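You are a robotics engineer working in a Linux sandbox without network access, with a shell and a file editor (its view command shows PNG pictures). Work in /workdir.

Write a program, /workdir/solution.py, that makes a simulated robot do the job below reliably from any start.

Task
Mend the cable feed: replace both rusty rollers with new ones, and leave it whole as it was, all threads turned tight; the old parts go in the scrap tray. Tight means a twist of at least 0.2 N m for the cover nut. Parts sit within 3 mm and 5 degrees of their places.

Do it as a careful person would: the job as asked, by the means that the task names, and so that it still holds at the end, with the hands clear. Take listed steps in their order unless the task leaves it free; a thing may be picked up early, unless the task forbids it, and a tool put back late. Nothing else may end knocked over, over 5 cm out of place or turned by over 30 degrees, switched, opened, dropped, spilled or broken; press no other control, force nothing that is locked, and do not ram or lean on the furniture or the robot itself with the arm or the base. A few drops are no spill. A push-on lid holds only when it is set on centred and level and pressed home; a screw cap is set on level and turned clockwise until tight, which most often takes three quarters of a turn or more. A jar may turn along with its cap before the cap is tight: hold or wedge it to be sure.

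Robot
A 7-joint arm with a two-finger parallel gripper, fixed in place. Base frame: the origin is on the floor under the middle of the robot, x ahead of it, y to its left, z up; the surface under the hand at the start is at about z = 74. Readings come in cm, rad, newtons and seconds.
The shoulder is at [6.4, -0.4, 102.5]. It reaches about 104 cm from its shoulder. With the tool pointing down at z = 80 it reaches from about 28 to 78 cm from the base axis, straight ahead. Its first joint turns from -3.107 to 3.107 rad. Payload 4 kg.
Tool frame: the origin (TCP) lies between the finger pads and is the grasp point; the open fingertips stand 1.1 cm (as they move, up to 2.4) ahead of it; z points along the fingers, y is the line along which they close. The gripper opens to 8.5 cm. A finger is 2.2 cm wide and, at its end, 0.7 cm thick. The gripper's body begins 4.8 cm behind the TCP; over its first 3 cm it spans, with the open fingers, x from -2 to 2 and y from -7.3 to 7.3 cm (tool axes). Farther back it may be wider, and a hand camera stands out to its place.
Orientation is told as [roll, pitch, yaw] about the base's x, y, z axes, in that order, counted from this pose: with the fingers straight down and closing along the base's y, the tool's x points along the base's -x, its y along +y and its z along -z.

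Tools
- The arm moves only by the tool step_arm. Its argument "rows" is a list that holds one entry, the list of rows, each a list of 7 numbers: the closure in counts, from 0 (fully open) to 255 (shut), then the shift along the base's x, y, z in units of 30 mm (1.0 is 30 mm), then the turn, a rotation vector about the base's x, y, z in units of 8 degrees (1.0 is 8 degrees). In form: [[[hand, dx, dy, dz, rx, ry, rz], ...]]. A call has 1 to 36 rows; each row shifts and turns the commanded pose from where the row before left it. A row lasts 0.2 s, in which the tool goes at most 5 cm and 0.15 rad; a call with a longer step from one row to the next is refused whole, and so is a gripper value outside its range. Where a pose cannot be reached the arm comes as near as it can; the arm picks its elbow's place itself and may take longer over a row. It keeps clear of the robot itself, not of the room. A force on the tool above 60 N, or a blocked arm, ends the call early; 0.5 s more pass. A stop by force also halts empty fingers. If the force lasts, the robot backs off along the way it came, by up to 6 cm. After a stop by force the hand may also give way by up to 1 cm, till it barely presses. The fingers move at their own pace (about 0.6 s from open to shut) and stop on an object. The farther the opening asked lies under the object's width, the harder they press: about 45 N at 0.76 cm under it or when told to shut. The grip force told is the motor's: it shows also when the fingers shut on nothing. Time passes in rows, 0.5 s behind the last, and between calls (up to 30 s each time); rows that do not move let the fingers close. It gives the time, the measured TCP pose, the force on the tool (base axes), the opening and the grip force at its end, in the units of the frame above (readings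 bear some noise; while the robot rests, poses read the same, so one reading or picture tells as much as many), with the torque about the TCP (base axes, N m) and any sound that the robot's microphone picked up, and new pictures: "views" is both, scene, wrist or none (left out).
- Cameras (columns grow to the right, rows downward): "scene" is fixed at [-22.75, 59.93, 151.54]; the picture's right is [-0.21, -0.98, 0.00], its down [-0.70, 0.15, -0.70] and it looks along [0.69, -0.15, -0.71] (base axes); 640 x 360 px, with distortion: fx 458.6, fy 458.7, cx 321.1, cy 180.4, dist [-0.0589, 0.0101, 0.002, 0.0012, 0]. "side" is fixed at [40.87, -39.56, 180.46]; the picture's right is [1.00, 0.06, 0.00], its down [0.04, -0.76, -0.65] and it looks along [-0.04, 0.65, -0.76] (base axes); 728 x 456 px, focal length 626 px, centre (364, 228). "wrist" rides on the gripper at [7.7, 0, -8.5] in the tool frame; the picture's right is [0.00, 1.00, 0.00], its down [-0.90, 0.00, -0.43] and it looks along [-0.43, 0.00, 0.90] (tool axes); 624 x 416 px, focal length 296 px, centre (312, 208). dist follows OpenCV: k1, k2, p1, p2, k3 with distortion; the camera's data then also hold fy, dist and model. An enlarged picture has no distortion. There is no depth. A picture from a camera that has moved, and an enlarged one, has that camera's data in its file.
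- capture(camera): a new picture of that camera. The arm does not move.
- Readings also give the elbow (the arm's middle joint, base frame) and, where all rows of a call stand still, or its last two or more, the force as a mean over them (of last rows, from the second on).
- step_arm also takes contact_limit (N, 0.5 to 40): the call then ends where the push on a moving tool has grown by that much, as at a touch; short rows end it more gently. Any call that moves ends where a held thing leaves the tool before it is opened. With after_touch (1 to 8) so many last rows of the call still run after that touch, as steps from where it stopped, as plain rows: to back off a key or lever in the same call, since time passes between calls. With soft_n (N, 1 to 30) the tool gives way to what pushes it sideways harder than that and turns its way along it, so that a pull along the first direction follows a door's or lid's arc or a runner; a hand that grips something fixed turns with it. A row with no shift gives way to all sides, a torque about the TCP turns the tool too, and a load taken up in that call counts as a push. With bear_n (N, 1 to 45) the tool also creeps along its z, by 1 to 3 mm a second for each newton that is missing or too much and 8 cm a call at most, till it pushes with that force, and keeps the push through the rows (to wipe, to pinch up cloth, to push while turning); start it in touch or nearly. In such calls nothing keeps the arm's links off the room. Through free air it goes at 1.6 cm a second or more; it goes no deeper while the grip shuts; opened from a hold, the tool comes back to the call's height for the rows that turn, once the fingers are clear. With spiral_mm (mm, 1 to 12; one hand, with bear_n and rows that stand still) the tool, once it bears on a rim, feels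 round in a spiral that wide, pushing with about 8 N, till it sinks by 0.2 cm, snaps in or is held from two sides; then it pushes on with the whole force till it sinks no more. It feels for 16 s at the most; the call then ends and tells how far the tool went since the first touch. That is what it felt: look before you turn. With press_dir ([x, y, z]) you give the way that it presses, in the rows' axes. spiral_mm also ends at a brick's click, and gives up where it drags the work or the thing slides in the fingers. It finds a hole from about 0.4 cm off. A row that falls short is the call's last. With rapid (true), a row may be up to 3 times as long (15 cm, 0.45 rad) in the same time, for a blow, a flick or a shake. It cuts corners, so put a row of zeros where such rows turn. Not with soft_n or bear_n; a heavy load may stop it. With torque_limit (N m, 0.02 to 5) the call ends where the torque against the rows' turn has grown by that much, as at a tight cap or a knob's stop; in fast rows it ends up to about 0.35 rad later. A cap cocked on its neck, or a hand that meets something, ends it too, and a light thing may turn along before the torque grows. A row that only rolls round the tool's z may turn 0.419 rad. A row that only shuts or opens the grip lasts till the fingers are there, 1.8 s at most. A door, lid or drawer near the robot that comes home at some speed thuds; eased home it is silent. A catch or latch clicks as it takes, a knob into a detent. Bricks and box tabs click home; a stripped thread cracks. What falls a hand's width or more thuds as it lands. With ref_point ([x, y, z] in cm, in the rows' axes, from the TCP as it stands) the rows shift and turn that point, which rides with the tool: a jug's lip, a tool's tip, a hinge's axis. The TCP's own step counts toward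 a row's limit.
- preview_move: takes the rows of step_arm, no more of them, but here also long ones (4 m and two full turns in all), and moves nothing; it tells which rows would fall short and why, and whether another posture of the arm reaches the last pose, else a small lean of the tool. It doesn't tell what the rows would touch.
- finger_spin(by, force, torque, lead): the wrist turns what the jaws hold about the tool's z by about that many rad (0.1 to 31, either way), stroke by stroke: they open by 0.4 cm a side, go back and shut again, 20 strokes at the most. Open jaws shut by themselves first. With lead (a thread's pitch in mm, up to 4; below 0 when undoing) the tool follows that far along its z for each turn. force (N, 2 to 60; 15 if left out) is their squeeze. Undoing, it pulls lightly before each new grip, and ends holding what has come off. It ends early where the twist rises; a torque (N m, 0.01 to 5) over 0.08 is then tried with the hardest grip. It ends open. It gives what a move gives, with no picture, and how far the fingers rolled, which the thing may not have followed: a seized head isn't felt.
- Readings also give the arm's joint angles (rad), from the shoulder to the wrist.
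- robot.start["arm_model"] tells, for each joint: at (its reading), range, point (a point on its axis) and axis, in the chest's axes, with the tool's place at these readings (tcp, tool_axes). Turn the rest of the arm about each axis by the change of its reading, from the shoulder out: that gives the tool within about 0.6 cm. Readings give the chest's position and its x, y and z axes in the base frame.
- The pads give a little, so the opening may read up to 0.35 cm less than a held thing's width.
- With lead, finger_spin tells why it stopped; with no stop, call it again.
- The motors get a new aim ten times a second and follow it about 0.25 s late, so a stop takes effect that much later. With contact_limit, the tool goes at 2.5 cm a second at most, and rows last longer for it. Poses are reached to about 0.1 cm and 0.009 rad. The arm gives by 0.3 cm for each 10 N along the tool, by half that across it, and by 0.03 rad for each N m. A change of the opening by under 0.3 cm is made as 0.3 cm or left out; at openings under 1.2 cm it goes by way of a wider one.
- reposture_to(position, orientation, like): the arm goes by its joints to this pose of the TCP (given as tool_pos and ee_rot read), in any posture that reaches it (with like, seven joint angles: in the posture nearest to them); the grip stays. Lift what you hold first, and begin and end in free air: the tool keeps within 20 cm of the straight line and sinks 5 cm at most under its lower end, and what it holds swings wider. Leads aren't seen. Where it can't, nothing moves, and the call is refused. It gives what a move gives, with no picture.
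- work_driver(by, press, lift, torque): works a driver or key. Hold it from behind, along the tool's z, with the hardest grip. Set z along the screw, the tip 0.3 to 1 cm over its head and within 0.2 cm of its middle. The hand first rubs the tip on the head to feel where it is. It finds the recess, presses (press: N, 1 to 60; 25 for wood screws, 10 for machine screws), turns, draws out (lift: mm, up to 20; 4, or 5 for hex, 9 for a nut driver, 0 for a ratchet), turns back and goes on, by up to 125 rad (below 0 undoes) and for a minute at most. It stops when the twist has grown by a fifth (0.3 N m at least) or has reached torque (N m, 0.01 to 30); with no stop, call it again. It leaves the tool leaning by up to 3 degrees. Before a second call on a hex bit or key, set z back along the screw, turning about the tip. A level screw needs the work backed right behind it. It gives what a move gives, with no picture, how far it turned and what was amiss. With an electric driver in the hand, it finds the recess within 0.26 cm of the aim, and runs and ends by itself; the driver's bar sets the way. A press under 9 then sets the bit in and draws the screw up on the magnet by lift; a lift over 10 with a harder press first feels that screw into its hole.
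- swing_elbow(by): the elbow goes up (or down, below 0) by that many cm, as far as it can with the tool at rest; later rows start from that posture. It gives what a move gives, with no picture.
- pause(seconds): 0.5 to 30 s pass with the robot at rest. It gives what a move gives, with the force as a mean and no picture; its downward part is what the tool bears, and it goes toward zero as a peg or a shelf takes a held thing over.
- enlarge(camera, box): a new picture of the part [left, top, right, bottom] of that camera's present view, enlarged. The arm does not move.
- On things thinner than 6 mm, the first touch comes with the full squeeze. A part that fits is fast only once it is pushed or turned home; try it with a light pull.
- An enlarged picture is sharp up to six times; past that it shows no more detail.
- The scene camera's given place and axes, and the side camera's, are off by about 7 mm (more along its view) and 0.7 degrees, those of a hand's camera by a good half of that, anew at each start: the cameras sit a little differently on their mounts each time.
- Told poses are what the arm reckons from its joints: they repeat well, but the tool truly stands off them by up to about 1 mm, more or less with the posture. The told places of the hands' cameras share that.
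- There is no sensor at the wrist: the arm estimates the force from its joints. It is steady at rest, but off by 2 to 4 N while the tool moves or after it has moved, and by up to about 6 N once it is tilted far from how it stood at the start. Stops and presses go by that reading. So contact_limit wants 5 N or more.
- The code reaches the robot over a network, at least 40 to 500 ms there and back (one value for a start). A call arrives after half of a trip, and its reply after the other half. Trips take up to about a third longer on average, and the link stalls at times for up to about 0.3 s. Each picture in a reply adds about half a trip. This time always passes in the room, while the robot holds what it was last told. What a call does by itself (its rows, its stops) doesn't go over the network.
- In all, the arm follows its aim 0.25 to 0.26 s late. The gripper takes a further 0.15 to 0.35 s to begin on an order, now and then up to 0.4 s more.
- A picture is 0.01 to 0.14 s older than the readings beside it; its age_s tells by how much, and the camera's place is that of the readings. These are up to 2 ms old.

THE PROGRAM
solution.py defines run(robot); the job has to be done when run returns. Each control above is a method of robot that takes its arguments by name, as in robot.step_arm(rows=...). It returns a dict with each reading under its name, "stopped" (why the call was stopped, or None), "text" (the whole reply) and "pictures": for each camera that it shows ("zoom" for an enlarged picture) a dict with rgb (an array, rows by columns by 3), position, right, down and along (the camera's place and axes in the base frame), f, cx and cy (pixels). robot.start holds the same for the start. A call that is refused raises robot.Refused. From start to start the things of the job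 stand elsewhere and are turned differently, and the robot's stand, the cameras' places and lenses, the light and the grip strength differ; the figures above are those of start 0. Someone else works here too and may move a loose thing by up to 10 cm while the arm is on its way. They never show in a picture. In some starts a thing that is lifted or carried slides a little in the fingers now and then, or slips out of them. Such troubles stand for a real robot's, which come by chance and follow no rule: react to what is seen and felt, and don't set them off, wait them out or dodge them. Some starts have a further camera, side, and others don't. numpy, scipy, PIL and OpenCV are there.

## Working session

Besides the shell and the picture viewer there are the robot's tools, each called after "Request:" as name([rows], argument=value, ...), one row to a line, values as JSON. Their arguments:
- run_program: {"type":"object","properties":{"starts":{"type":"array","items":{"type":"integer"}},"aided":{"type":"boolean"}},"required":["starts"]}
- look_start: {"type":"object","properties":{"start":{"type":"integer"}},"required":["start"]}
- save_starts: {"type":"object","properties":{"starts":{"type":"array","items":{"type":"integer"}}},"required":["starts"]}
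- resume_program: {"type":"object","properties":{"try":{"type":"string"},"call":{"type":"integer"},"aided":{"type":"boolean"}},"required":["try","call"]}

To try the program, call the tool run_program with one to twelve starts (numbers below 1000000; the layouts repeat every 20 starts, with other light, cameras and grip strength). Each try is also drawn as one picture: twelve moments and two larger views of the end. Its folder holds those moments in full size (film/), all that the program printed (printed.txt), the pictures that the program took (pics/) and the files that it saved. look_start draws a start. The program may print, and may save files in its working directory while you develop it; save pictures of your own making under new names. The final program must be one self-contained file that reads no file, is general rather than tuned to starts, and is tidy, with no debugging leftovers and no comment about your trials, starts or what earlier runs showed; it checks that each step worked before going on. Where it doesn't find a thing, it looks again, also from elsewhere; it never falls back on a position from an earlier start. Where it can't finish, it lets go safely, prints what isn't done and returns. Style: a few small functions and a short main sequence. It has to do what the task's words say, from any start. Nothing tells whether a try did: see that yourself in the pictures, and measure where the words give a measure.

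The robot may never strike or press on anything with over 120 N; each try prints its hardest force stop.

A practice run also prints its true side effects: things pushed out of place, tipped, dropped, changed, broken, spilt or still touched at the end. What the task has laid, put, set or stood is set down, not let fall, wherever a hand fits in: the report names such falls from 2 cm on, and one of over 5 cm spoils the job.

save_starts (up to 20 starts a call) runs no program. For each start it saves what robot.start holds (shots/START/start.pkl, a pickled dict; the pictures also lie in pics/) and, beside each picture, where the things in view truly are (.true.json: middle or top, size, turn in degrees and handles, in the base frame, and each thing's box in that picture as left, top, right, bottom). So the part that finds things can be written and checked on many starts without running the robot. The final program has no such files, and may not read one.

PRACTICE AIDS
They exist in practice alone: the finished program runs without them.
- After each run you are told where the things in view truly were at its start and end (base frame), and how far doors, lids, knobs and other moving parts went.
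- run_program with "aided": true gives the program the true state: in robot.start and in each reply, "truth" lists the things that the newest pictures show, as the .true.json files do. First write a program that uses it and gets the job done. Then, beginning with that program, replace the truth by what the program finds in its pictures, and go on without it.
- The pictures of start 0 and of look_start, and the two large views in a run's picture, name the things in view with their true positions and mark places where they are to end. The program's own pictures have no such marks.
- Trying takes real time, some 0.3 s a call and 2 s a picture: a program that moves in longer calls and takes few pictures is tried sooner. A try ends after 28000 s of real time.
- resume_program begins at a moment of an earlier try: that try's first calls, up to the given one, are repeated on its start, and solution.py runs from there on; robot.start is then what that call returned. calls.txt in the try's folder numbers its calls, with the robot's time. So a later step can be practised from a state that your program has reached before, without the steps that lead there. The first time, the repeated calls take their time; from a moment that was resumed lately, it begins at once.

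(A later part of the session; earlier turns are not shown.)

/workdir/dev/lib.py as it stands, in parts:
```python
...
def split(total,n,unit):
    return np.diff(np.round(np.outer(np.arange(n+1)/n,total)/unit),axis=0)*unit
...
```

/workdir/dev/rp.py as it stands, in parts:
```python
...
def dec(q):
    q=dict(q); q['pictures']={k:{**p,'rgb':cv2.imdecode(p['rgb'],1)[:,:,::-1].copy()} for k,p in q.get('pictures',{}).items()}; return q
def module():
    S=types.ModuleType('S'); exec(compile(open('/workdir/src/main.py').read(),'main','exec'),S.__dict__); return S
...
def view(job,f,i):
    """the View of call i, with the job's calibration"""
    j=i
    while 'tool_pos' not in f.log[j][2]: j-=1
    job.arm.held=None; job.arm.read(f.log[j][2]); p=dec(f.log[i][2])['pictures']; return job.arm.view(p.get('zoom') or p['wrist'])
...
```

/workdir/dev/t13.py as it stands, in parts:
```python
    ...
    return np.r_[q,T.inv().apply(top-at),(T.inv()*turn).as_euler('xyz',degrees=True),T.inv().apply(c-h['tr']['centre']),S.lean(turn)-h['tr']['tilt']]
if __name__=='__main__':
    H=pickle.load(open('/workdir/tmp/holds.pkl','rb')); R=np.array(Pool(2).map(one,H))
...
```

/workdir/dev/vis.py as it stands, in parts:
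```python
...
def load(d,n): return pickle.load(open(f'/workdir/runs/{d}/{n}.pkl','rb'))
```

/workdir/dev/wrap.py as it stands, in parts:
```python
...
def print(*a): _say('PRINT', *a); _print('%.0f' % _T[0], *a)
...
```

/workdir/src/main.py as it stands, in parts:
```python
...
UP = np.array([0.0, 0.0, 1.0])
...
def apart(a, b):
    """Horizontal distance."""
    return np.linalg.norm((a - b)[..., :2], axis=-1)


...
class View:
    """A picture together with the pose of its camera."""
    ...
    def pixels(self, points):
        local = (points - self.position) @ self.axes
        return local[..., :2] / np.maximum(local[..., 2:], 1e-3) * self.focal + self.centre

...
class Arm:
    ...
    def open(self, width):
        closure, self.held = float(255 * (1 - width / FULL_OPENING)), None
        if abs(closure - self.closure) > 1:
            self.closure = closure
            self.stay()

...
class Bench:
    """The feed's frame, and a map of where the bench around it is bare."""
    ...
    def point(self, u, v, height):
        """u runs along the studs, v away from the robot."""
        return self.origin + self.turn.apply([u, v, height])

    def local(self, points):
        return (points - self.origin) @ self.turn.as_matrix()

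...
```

```bash
cd /workdir && cat dev/t17.py; cat dev/mkstray.py; python3 -c "
import pickle,numpy as np
np.set_printoptions(precision=1,suppress=True)
D=pickle.load(open('tmp/strays.pkl','rb'))
print(D[0].keys(), D[0]['views'][0].keys() if 'views' in D[0] else '')
for i,d in enumerate(D): print(i,d['name'],np.array(d['local']),d['tilt'],np.array(d['fr']))
"
```

```text
from rp import *
S=module(); D=pickle.load(open('/workdir/tmp/strays.pkl','rb')); ims=[]
for k,d in enumerate(D):
    if d['local'][2]<-2 or (d['tilt'] in (0,180) and d['local'][2]<1.05 and not (d['name']=='nut' and k%3==0)) or (abs(d['local'][1]-2.15)<0.2 and d['name']!='nut'): continue
    row=[]
    for w in d['views']:
        v=S.View(dec({'pictures':{'z':w['pic']}})['pictures']['z'],w['pos'],w['axes']); p=v.pixels(d['to'])
        r=90 if d['name']=='cover' else 42
        row.append(cv2.resize(cv2.getRectSubPix(v.rgb[:,:,::-1].astype(np.uint8),(2*r,2*r),tuple(map(float,p))),(156,156),interpolation=cv2.INTER_CUBIC))
    im=np.hstack(row); cv2.putText(im,f"{k} t{d['tilt']} z{d['local'][2]}",(3,12),0,0.45,(255,255,0),1); im[:,-3:]=0; ims.append(im)
while len(ims)%4: ims.append(0*ims[0])
cv2.imwrite('/workdir/tmp/m.png',np.vstack([np.hstack(ims[i:i+4]) for i in range(0,len(ims),4)])); print(len(ims))
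import sys,glob,re; from rp import *
out=[]
NAMES = {'nut': 'cover nut', 'new roller': 'feed roller', 'rusty roller': 'rusty roller', 'cover': 'feed cover'}
for run in [r.split('/')[-1] for r in sorted(glob.glob('/workdir/runs/016_*'))]:
    S,job,f=replay(run,n=2); lines=open(f'/workdir/runs/{run}/log.txt').read().split('\n')
    sv=[(int(re.search(r'#(\d+)',l)[1]),l.split('STRAYVIEW ')[1]) for l in lines if 'STRAYVIEW' in l]
    for k in range(0,len(sv)-2,3):
        l=[l for l in lines if 'OUTCOME 0' in l and f'#{sv[k+2][0]} ' in l][0]
        to=np.array([float(x) for x in re.search(r'to \[(.*?)\]',l)[1].split()]); fr=np.array([float(x) for x in re.search(r'from \[(.*?)\]',l)[1].split()]); tilt=int(re.search(r'tilt (\d+)',l)[1])
        views=[]
        for i,name in sv[k:k+3]:
            v=view(job,f,i); views.append(dict(i=i,pic=f.log[i][2]['pictures']['wrist'],pos=v.position,axes=v.axes,truth=[t for t in f.log[i][2]['truth'] if 'centre' in t]))
        b=job.bench
        out.append(dict(run=run,name=name,to=b.point(*to),local=to,fr=b.point(*fr),tilt=tilt,views=views,studs=np.array([job.stud(-1),job.stud(1)]),bare=b.bare,tray=job.tray_place))
pickle.dump(out,open('/workdir/tmp/strays.pkl','wb')); print(len(out))
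dict_keys(['run', 'name', 'to', 'local', 'fr', 'tilt', 'views', 'studs', 'bare', 'tray']) dict_keys(['i', 'pic', 'pos', 'axes', 'truth'])
0 nut [14.6  2.4  0.8] 180 [53.3 31.7 86.8]
1 nut [-16.1  -0.1   0.8] 0 [37.6 44.2 86.8]
2 nut [-25.6 -16.2 -72.9] 48 [43.3 42.5 87. ]
3 new roller [-0.   2.1  4.3] 0 [45.  35.8 86.9]
4 new roller [  66.  -194.8  -72.3] 90 [46.1 36.5 86.9]
5 new roller [-4.8 -6.6  0.9] 180 [43.9 39.9 85.9]
6 new roller [-0.9 -6.3  0.9] 0 [43.9 39.7 85.9]
7 cover [8.5 6.5 1.6] 180 [51.  33.4 86.9]
8 new roller [ -4.7 -10.6   0.9] 180 [35.1 37.6 86.9]
9 new roller [ -2.8 -11.7   1.7] 90 [35.7 38.2 86.9]
10 cover [ 5.6 -8.5  2.1] 122 [43.1 32.  85.9]
11 nut [-15.1 -11.    1. ] 48 [41.6 43.8 85.9]
12 nut [3.4 0.2 6.9] 0 [52.  39.4 86. ]
13 nut [ 4.1 -9.   0.7] 180 [38.5 44.7 86.9]
14 nut [ 5.6 -7.9  0.7] 0 [50.5 35.5 87. ]
15 nut [-0.   0.1  8.6] 12 [47.5 44.3 86. ]
16 new roller [0.1 2.2 4.2] 0 [49.4 41.7 86. ]
17 new roller [-10.3  -1.    1.2] 164 [43.3 46.1 87.1]
18 new roller [ 4.7 -7.9  0.8] 180 [47.  33.7 87. ]
19 new roller [-0.7 -6.3  1.6] 90 [46.3 38.5 87. ]
20 new roller [ 7.3 -8.9  1.3] 17 [48.  38.4 87. ]
21 new roller [-1.5 -6.1  1.6] 90 [43.6 34.9 87. ]
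22 rusty roller [ 6.3 -6.5  1.6] 90 [50.5 36.9 87. ]
23 cover [-12.3   4.3   2. ] 122 [41.2 50.1 87. ]
24 nut [-7.4 -7.4  1.4] 90 [34.4 34.6 86.9]
25 new roller [ 8.8 -7.7  1.3] 17 [39.2 28.5 86.8]
26 new roller [ 1.8 -3.7  4.1] 0 [37.1 27.6 86.9]
27 new roller [ 1.1 -6.4  0.9] 180 [35.4 33.2 85.9]
28 new roller [-1.7 -7.   0.9] 180 [32.3 27.8 86.9]
29 new roller [-1.9 -1.1  6. ] 180 [36.1 32.4 86.8]
30 new roller [-2.1 -6.2  1.7] 90 [28.4 31.2 86.9]
31 cover [ -0.7 -12.7   2.1] 122 [33.4 32.1 86.9]
32 nut [-17.3  -1.3   0.7] 180 [26.1 37.7 87. ]
33 nut [  5.9 -10.9   0.7] 180 [35.3 20.9 86. ]
34 nut [ 6.2 -8.8  0.7] 180 [35.6 20.1 86.9]
35 nut [  5.8 -16.4   0.7] 180 [39.7 24.5 87. ]
36 nut [10.4  2.7  1. ] 48 [41.5 29.8 87. ]
37 new roller [-8.  -8.1  0.8] 180 [33.2 31.3 87. ]
38 new roller [0.1 2.2 4.2] 0 [35.6 32.5 87. ]
39 new roller [16.   0.7  0.8] 0 [44.3 25.9 87. ]
40 new roller [-149.8 -198.   -72.4] 90 [35.1 31.8 86.9]
41 new roller [ 8.7 -6.7  1.2] 163 [40.  21.1 86. ]
42 new roller [ 3.1 -6.6  1.3] 163 [35.9 23.6 86.9]
43 rusty roller [  2.1 -15.4   1.6] 90 [35.9 27.5 87. ]
44 cover [ -0.1 -11.6   1.5] 0 [36.1 28.4 87. ]
45 cover [-5.8 -9.2  3.2] 0 [27.5 29.1 86. ]
46 cover [10.2 -9.9  2. ] 122 [44.1 18.6 87. ]
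47 nut [-4.3 -1.4  7. ] 0 [38.1 36.9 86.9]
48 nut [14.  -5.3  0.8] 180 [47.6 29.7 86.8]
49 nut [-5.5 -7.4  0.8] 180 [33.4 33.7 86.8]
50 nut [-0.1 -0.3  9.2] 164 [42.7 33.7 85.9]
51 nut [-14.5   0.3   1.1] 48 [31.6 45.8 86.8]
52 new roller [-0.   2.1  4.3] 0 [38.1 37.2 86.9]
53 new roller [ -0.4 -10.7   0.9] 0 [38.8 36.7 86.9]
54 new roller [  0.9   1.9 -73.1] 180 [37.3 33.  86.9]
55 new roller [  2.3 -13.7   1.7] 90 [42.3 32.9 86.9]
56 rusty roller [ -6.2 -14.7   0.9] 180 [32.4 28.9 86.9]
57 rusty roller [ -8.6 -10.6   0.9] 180 [36.8 32.5 86.9]
58 rusty roller [ -7.9  20.1 -72.3] 90 [38.  33.8 86.8]
```

```bash
cd /workdir/dev && cat > t18.py <<'E'
import sys
from rp import *
S=module(); D=pickle.load(open('/workdir/tmp/strays.pkl','rb')); ims=[]
for k in map(int,sys.argv[1].split(',')):
    d=D[k]; row=[]
    for w in d['views']:
        v=S.View(dec({'pictures':{'z':w['pic']}})['pictures']['z'],w['pos'],w['axes']); p=v.pixels(d['to'])
        r=int(sys.argv[2])
        row.append(cv2.resize(cv2.getRectSubPix(v.rgb[:,:,::-1].astype(np.uint8),(2*r,2*r),tuple(map(float,p))),(220,220),interpolation=cv2.INTER_CUBIC))
    im=np.hstack(row); cv2.putText(im,f"{k} t{d['tilt']} z{d['local'][2]}",(3,12),0,0.45,(255,255,0),1); im[:,-3:]=0; ims.append(im)
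while len(ims)%2: ims.append(0*ims[0])
cv2.imwrite('/workdir/tmp/m.png',np.vstack([np.hstack(ims[i:i+2]) for i in range(0,len(ims),2)])); print(len(ims))
E
python3 t18.py 0,14,49,51,24,50,19,30,22,42 45
```

```text
10
```

View /workdir/tmp/m.png

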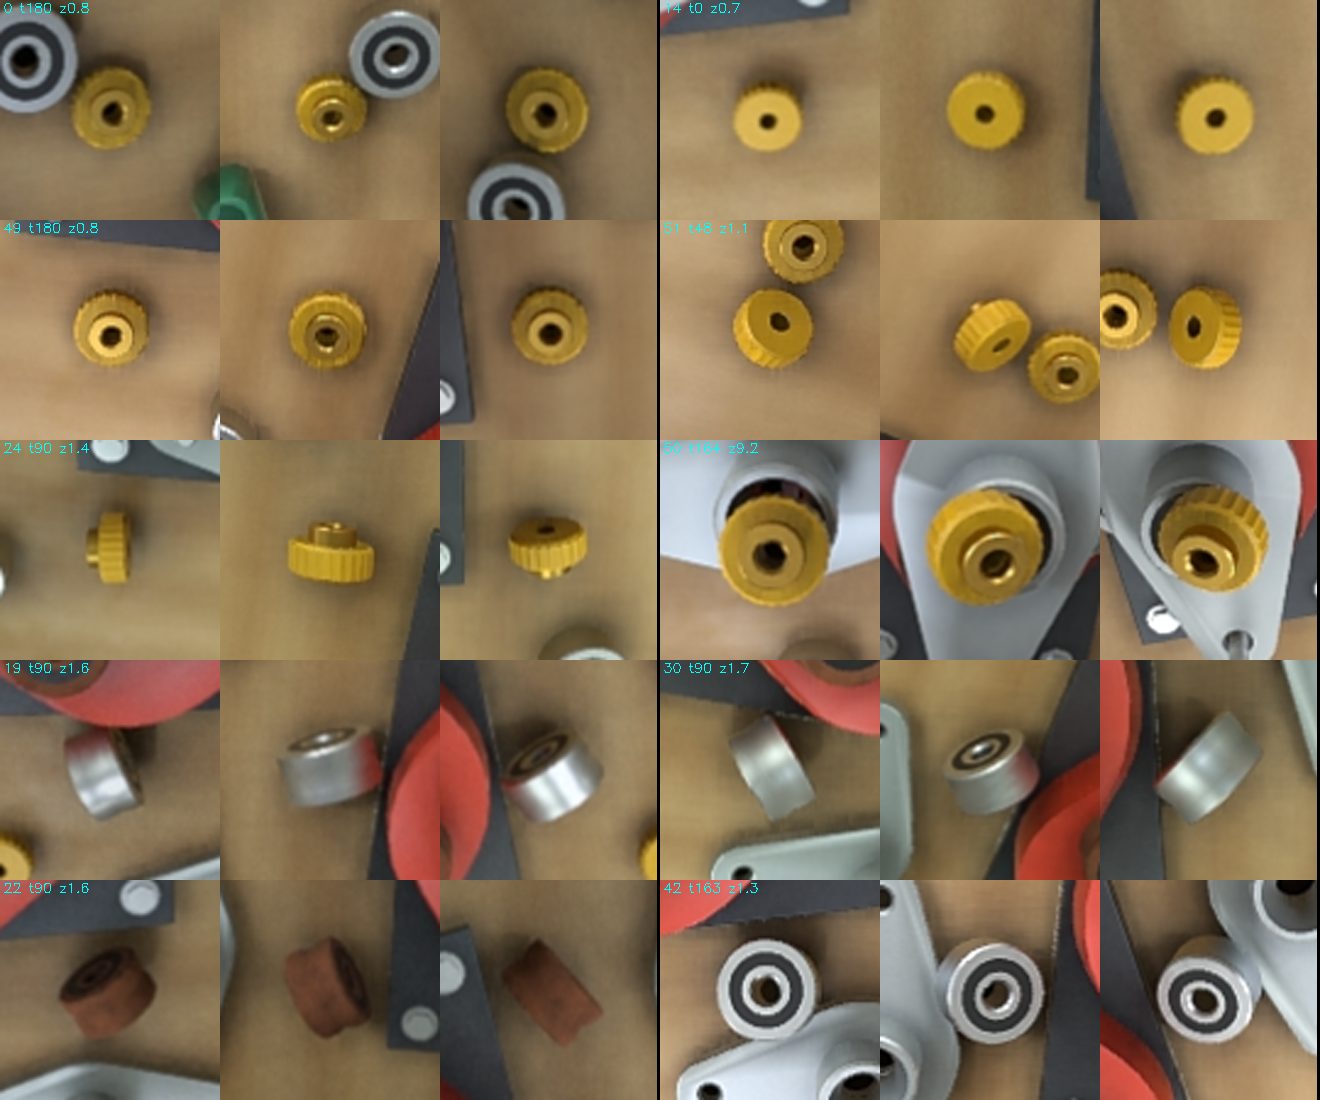

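```bash
cd /workdir && python3 - <<'E'
import json,glob
for s in (0,3,7,12):
    t=json.load(open(glob.glob(f'shots/{s}/**/*scene*.true.json',recursive=True)[0]))
    for x in (t if isinstance(t,list) else t.get('things',t)):
        print({k:v for k,v in x.items() if k not in('box',)})
    print()
    break
E
cat dev/t11.py; nproc; free -g
```

```text
{'name': 'feed roller', 'centre': [39.5, 30.9, 74.8], 'size': [3.2, 3.2, 1.7], 'yaw': 49.0, 'tilt': 0, 'foot_top_z': [74.0, 75.7]}
{'name': 'feed roller', 'centre': [28.5, 73.2, 74.8], 'size': [3.2, 3.2, 1.7], 'yaw': -127.0, 'tilt': 0, 'foot_top_z': [74.0, 75.7]}
{'name': 'feed cover', 'centre': [38.5, 45.6, 80.9], 'size': [12.8, 5.6, 3.0], 'yaw': -45.0, 'tilt': 0, 'foot_top_z': [79.4, 82.4]}
{'name': 'cover nut', 'centre': [34.9, 49.3, 80.9], 'size': [2.5, 2.5, 1.5], 'yaw': -45.0, 'tilt': 0, 'foot_top_z': [80.2, 81.7]}
{'name': 'cover nut', 'centre': [42.2, 41.9, 80.9], 'size': [2.5, 2.5, 1.5], 'yaw': -45.0, 'tilt': 0, 'foot_top_z': [80.2, 81.7]}
{'name': 'rusty roller', 'centre': [36.5, 46.2, 78.2], 'size': [3.2, 3.2, 1.7], 'yaw': -45.0, 'tilt': 0, 'foot_top_z': [77.4, 79.1]}
{'name': 'rusty roller', 'centre': [39.1, 43.5, 78.2], 'size': [3.2, 3.2, 1.7], 'yaw': -45.0, 'tilt': 0, 'foot_top_z': [77.4, 79.1]}
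{'name': 'scrap', 'top': [54.6, 30.5, 74.4], 'size': [13.4, 10.4], 'yaw': -37.0}
{'name': 'scrap tray', 'centre': [54.6, 30.5, 75.4], 'size': [14.0, 11.0, 2.8], 'yaw': -37.0, 'tilt': 0, 'foot_top_z': [74.0, 76.8]}
{'name': 'leaflet', 'centre': [55.8, 55.7, 87.3], 'size': [42.0, 19.3, 26.5], 'yaw': -45.0, 'tilt': 0, 'foot_top_z': [74.0, 100.5]}

import sys,pickle,numpy as np
for a in sys.argv[1:]:
    run,name,lo,hi=a.split(':'); log=pickle.load(open(f'/workdir/runs/{run}/log.pkl','rb'))
    for i in range(int(lo),int(hi)):
        n,k,q=log[i]
        if 'tool_pos' in q: print(i,q['time'],q['tool_pos'],np.degrees(q['ee_rot']).round(0),q['width'],[(t['centre'],t['yaw'],t.get('tilt')) for t in q.get('truth',[]) if t['name']==name and np.linalg.norm(np.array(t['centre'])-q['tool_pos'])<18],(q['stopped'] or '')[:30])
    print()
2
               total        used        free      shared  buff/cache   available
Mem:               3           0           3           0           0           3
Swap:              0           0           0
```

View /workdir/start0/pics/000_scene.png

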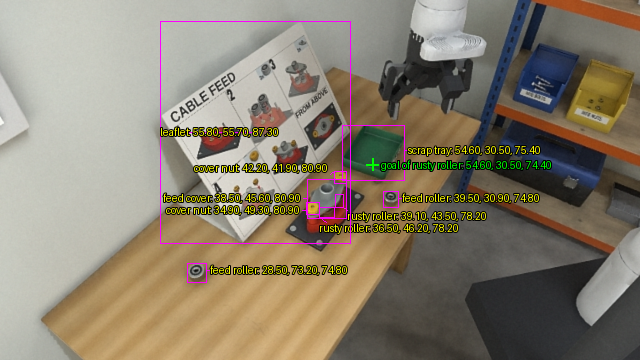

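```bash
cd /workdir/dev && cat > stray.py <<'E'
import sys,time
from rp import *
from scipy import ndimage
S=module(); UP=S.UP
# circles: (height over the middle, radius, the way the face looks, on the outline)
NUT_C=((0.75,0.34,1,0),(0.75,1.2,1,1),(-0.15,1.22,-1,1),(-0.75,0.62,-1,1),(-0.75,0.38,-1,0))
ROL_C=tuple((s*0.85,r,s,r>1.5) for s in(-1,1) for r in(0.757,1.178,1.57))
def edge_field(view,blur):
    image=cv2.GaussianBlur(np.log(view.rgb+10),(0,0),0.8)
    slope=(cv2.Sobel(image,-1,1,0)+1j*cv2.Sobel(image,-1,0,1))/8
    e=(slope**2).sum(2)/((abs(slope)**2).sum(2)+0.03**2)
    return np.pad(ndimage.gaussian_filter(e,blur),1).astype(np.complex64)
def at(field,px):
    c=np.clip(np.rint(px+1).astype(int),0,np.array(field.shape[::-1])-1)
    return field[c[...,1],c[...,0]]
def score(view,field,circles,mid,axis,n=14):
    eye=view.position-mid
    side=np.cross(axis,eye); side/=np.linalg.norm(side,axis=1,keepdims=True); near=np.cross(side,axis)
    facing=(eye*axis).sum(1)
    a=(np.arange(n)+.5)*2*np.pi/n
    out=near[:,None]*np.cos(a)[:,None]+side[:,None]*np.sin(a)[:,None]; tan=np.cross(axis[:,None],out)
    tot=cnt=0
    for h,r,s,o in circles:
        p=(mid+h*axis)[:,None]+r*out
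        px=view.pixels(p); t=(view.pixels(p+0.01*tan)-px)@[1,1j]
        m=-(at(field,px)*np.conj(t)**2/(abs(t)**2+1e-9)).real
        w=((s*(facing-h)>0.25*np.linalg.norm(eye,axis=1)*(1-o))[:,None]|(bool(o)&(np.cos(a)>0)))*r**0.5
        tot=tot+(m*w).sum(1); cnt=cnt+w.sum(1)
    return tot/cnt
def stray(views,part,bench,around,reach=10,ignore=(),N=1500000):
    circles=NUT_C if part is S.NUT else ROL_C
    rng=np.random.default_rng(0)
    axis=rng.normal(size=(N,3)); axis/=np.linalg.norm(axis,axis=1,keepdims=True)
    mid=np.c_[around[:2]+rng.uniform(-reach,reach,(N,2)),bench.origin[2]+0.6+8.6*rng.random(N)**2]
    cols=[np.pad(cv2.blur(np.float32(part.colour(v.rgb)),(13,13)),1) for v in views]
    col=lambda m: np.mean([at(c,v.pixels(m)) for c,v in zip(cols,views)],0)
    free=lambda m: np.min([np.linalg.norm(m-i,axis=1) for i in ignore]+[np.full(len(m),9)],0)>1.3
    keep=(col(mid)>0.6)&free(mid); n0=keep.sum()
    mid,axis=mid[keep][:30000],axis[keep][:30000]
    if not len(mid): return None
    for blur,count,noise in((2.5,3000,0.25),(2.5,1500,0.2),(2.5,800,0.15),(1.5,400,0.12),(1.5,200,.1),(1,100,0.07),(1,50,0.05),(1,50,0.03),(1,50,0.02)):
        fields=[edge_field(v,blur) for v in views]
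        s=np.mean([score(v,f,circles,mid,axis) for v,f in zip(views,fields)],0)*free(mid)
        best=np.argsort(-s)[:count]; res=mid[best[0]],axis[best[0]],s[best[0]],n0,col(mid[best[:1]])[0]
        mid,axis=np.repeat(mid[best],6,0),np.repeat(axis[best],6,0)
        k=(np.arange(len(mid))%6>0)[:,None]*noise
        mid=mid+k*rng.normal(size=mid.shape); axis=axis+k*rng.normal(size=mid.shape); axis/=np.linalg.norm(axis,axis=1,keepdims=True)
    return res
if __name__=='__main__':
    np.set_printoptions(precision=1,suppress=True)
    D=pickle.load(open('/workdir/tmp/strays.pkl','rb'))
    P={'nut':S.NUT,'new roller':S.ROLLER,'rusty roller':S.RUSTY}; NAMES = {'nut': 'cover nut', 'new roller': 'feed roller', 'rusty roller': 'rusty roller'}
    for k,d in enumerate(D):
        if d['name']=='cover' or (len(sys.argv)>1 and str(k) not in sys.argv[1].split(',')): continue
        views=[S.View(dec({'pictures':{'z':w['pic']}})['pictures']['z'],w['pos'],w['axes']) for w in d['views']]
        b=S.Bench(d['studs']); ig=[np.array(t['centre']) for w in d['views'] for t in w['truth'] if t['name']==NAMES[d['name']] and np.linalg.norm(t['centre']-d['to'])>1]
        if d['name']!='nut': ig+=[b.point(0,2.17,4.25)]
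        t=time.time(); r=stray(views,P[d['name']],b,d['fr'],ignore=ig)
        if r is None: print(k,d['name'],d['local'],'none'); continue
        m,a,s,n0,c=r
        print(k,d['name'],d['local'],d['tilt'],'| d %.1f'%S.apart(d['fr'],d['to']),'found',b.local(m),'err %.2f tilt %.0f score %.2f n %d col %.2f t %.1f'%(np.linalg.norm(m-d['to']),np.degrees(np.arccos(a[2])),s,n0,c,time.time()-t),flush=True)
E
python3 stray.py
```

```text
0 nut [14.6  2.4  0.8] 180 | d 4.7 found [14.6  2.5  0.7] err 0.12 tilt 179 score 0.75 n 179126 col 0.89 t 6.3
1 nut [-16.1  -0.1   0.8] 0 | d 6.6 found [-16.1  -0.    0.9] err 0.10 tilt 5 score 0.76 n 181552 col 0.86 t 9.2
2 nut [-25.6 -16.2 -72.9] 48 | d 27.4 found [-5.5  9.2  1.1] err 80.79 tilt 113 score 0.50 n 74545 col 0.86 t 8.5
3 new roller [-0.   2.1  4.3] 0 | d 4.7 found [  1.8 -13.2   1.9] err 15.57 tilt 167 score 0.68 n 356285 col 0.98 t 10.6
4 new roller [  66.  -194.8  -72.3] 90 | d 204.1 found [-1.8 -1.1  4.3] err 219.06 tilt 179 score 0.81 n 341339 col 0.62 t 9.7
5 new roller [-4.8 -6.6  0.9] 180 | d 6.9 found [-4.7 -6.6  0.8] err 0.14 tilt 177 score 0.87 n 384961 col 0.77 t 8.0
6 new roller [-0.9 -6.3  0.9] 0 | d 6.0 found [-1.  -6.3  0.9] err 0.07 tilt 1 score 0.84 n 364749 col 0.70 t 6.6
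8 new roller [ -4.7 -10.6   0.9] 180 | d 8.0 found [ -4.6 -10.6   0.9] err 0.08 tilt 176 score 0.88 n 222663 col 0.72 t 7.5
9 new roller [ -2.8 -11.7   1.7] 90 | d 9.6 found [ -2.7 -11.8   1.2] err 0.50 tilt 87 score 0.63 n 218595 col 0.66 t 9.2
11 nut [-15.1 -11.    1. ] 48 | d 11.1 found [-14.9 -11.    1.4] err 0.41 tilt 48 score 0.63 n 495825 col 0.97 t 8.6
12 nut [3.4 0.2 6.9] 0 | d 0.6 found [3.4 0.2 7. ] err 0.08 tilt 4 score 0.79 n 371628 col 0.93 t 8.5
13 nut [ 4.1 -9.   0.7] 180 | d 13.8 found [ -5.3 -10.2   2. ] err 9.55 tilt 155 score 0.52 n 612497 col 0.92 t 6.8
14 nut [ 5.6 -7.9  0.7] 0 | d 4.2 found [ 5.5 -8.   0.8] err 0.17 tilt 3 score 0.76 n 407652 col 0.88 t 6.1
15 nut [-0.   0.1  8.6] 12 | d 2.6 found [-0.2  0.1  8.6] err 0.15 tilt 19 score 0.78 n 333304 col 0.87 t 7.8
16 new roller [0.1 2.2 4.2] 0 | d 2.3 found [-0.1  2.1  5.5] err 1.36 tilt 178 score 0.62 n 302603 col 1.00 t 8.4
17 new roller [-10.3  -1.    1.2] 164 | d 3.4 found [-10.4  -1.    1.2] err 0.09 tilt 16 score 0.87 n 192954 col 0.73 t 9.4
18 new roller [ 4.7 -7.9  0.8] 180 | d 0.4 found [ 4.8 -7.8  0.8] err 0.11 tilt 169 score 0.88 n 350257 col 0.76 t 10.5
19 new roller [-0.7 -6.3  1.6] 90 | d 2.2 found [-1.8 -1.1  4.4] err 5.97 tilt 175 score 0.80 n 276151 col 0.59 t 9.5
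20 new roller [ 7.3 -8.9  1.3] 17 | d 7.7 found [ 7.2 -8.8  1.3] err 0.16 tilt 170 score 0.84 n 289702 col 0.66 t 8.4
21 new roller [-1.5 -6.1  1.6] 90 | d 4.0 found [-1.8 -1.   4.3] err 5.76 tilt 173 score 0.75 n 378579 col 0.55 t 8.0
22 rusty roller [ 6.3 -6.5  1.6] 90 | d 4.1 found [ 6.2 -6.5  1.6] err 0.08 tilt 91 score 0.64 n 138807 col 1.00 t 10.5
24 nut [-7.4 -7.4  1.4] 90 | d 7.1 found [-2.2  4.6  0.1] err 13.15 tilt 103 score 0.53 n 823325 col 0.46 t 8.4
25 new roller [ 8.8 -7.7  1.3] 17 | d 8.7 found [ 8.8 -7.7  1.3] err 0.03 tilt 166 score 0.82 n 335898 col 0.60 t 6.9
26 new roller [ 1.8 -3.7  4.1] 0 | d 0.1 found [ 1.8 -3.6  4.1] err 0.07 tilt 2 score 0.86 n 328544 col 0.59 t 7.8
27 new roller [ 1.1 -6.4  0.9] 180 | d 7.1 found [ 1.2 -6.5  0.9] err 0.11 tilt 3 score 0.80 n 281644 col 0.66 t 8.5
28 new roller [-1.7 -7.   0.9] 180 | d 0.1 found [-1.6 -7.   0.8] err 0.16 tilt 172 score 0.88 n 363631 col 0.63 t 9.9
29 new roller [-1.9 -1.1  6. ] 180 | d 0.5 found [-1.9 -1.2  6. ] err 0.09 tilt 2 score 0.88 n 301540 col 0.92 t 8.1
30 new roller [-2.1 -6.2  1.7] 90 | d 5.0 found [-12.9  -8.9   2.2] err 11.10 tilt 15 score 0.67 n 313023 col 0.63 t 7.9
32 nut [-17.3  -1.3   0.7] 180 | d 5.2 found [-17.3  -1.4   0.9] err 0.17 tilt 178 score 0.77 n 438701 col 0.75 t 6.6
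33 nut [  5.9 -10.9   0.7] 180 | d 1.4 found [  5.9 -10.9   0.9] err 0.17 tilt 177 score 0.76 n 360357 col 0.79 t 6.4
34 nut [ 6.2 -8.8  0.7] 180 | d 1.3 found [ 6.1 -8.8  0.8] err 0.10 tilt 179 score 0.77 n 395755 col 0.79 t 5.5
35 nut [  5.8 -16.4   0.7] 180 | d 12.3 found [  5.7 -16.3   1. ] err 0.32 tilt 178 score 0.78 n 340464 col 0.53 t 7.3
36 nut [10.4  2.7  1. ] 48 | d 7.3 found [10.3  2.6  1.1] err 0.18 tilt 49 score 0.62 n 320759 col 0.99 t 7.6
37 new roller [-8.  -8.1  0.8] 180 | d 6.1 found [-8.1 -8.1  1. ] err 0.24 tilt 179 score 0.88 n 277644 col 0.67 t 7.2
38 new roller [0.1 2.2 4.2] 0 | d 4.5 found [ -5.7 -10.2   1.9] err 13.93 tilt 173 score 0.71 n 271516 col 0.94 t 8.4
39 new roller [16.   0.7  0.8] 0 | d 8.0 found [15.9  0.7  1. ] err 0.20 tilt 1 score 0.86 n 299970 col 0.60 t 7.4
40 new roller [-149.8 -198.   -72.4] 90 | d 245.0 found [ -5.5 -10.4   1.9] err 248.07 tilt 171 score 0.72 n 254057 col 0.93 t 7.8
41 new roller [ 8.7 -6.7  1.2] 163 | d 0.6 found [ 8.7 -6.7  1.4] err 0.21 tilt 162 score 0.85 n 341372 col 0.61 t 11.0
42 new roller [ 3.1 -6.6  1.3] 163 | d 1.0 found [ 3.1 -6.6  1.2] err 0.08 tilt 162 score 0.84 n 380094 col 0.63 t 9.1
43 rusty roller [  2.1 -15.4   1.6] 90 | d 10.9 found [  2.1 -15.4   1.6] err 0.06 tilt 92 score 0.79 n 98043 col 0.96 t 8.8
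47 nut [-4.3 -1.4  7. ] 0 | d 0.1 found [-4.3 -1.3  7. ] err 0.07 tilt 4 score 0.76 n 128679 col 0.80 t 7.6
48 nut [14.  -5.3  0.8] 180 | d 8.4 found [14.  -5.2  0.8] err 0.06 tilt 179 score 0.75 n 246712 col 0.71 t 7.4
49 nut [-5.5 -7.4  0.8] 180 | d 0.4 found [-5.4 -7.4  0.6] err 0.18 tilt 175 score 0.77 n 232774 col 0.74 t 6.8
50 nut [-0.1 -0.3  9.2] 164 | d 1.4 found [-0.  -0.3  9.2] err 0.09 tilt 161 score 0.73 n 175020 col 0.71 t 7.8
51 nut [-14.5   0.3   1.1] 48 | d 0.6 found [-14.5   0.3   1.1] err 0.07 tilt 52 score 0.70 n 369710 col 0.94 t 5.7
52 new roller [-0.   2.1  4.3] 0 | d 5.5 found [-0.  -9.5  1.9] err 11.84 tilt 165 score 0.67 n 257253 col 0.92 t 7.3
53 new roller [ -0.4 -10.7   0.9] 0 | d 10.1 found [ -0.4 -10.6   1. ] err 0.09 tilt 178 score 0.85 n 256020 col 0.86 t 8.4
54 new roller [  0.9   1.9 -73.1] 180 | d 7.3 found [-11.5 -10.3   2.1] err 77.15 tilt 11 score 0.54 n 248477 col 0.67 t 8.0
55 new roller [  2.3 -13.7   1.7] 90 | d 12.4 found [6.7 3.8 0.4] err 18.08 tilt 108 score 0.54 n 352209 col 1.00 t 8.2
56 rusty roller [ -6.2 -14.7   0.9] 180 | d 5.1 found [ -6.1 -14.7   1. ] err 0.12 tilt 174 score 0.87 n 25826 col 0.65 t 9.1
57 rusty roller [ -8.6 -10.6   0.9] 180 | d 8.3 found [ -8.6 -10.6   0.9] err 0.03 tilt 5 score 0.88 n 46733 col 0.57 t 6.0
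58 rusty roller [ -7.9  20.1 -72.3] 90 | d 24.5 found [-2.1 -0.5  5.5] err 80.67 tilt 146 score 0.47 n 37065 col 0.45 t 9.8
```

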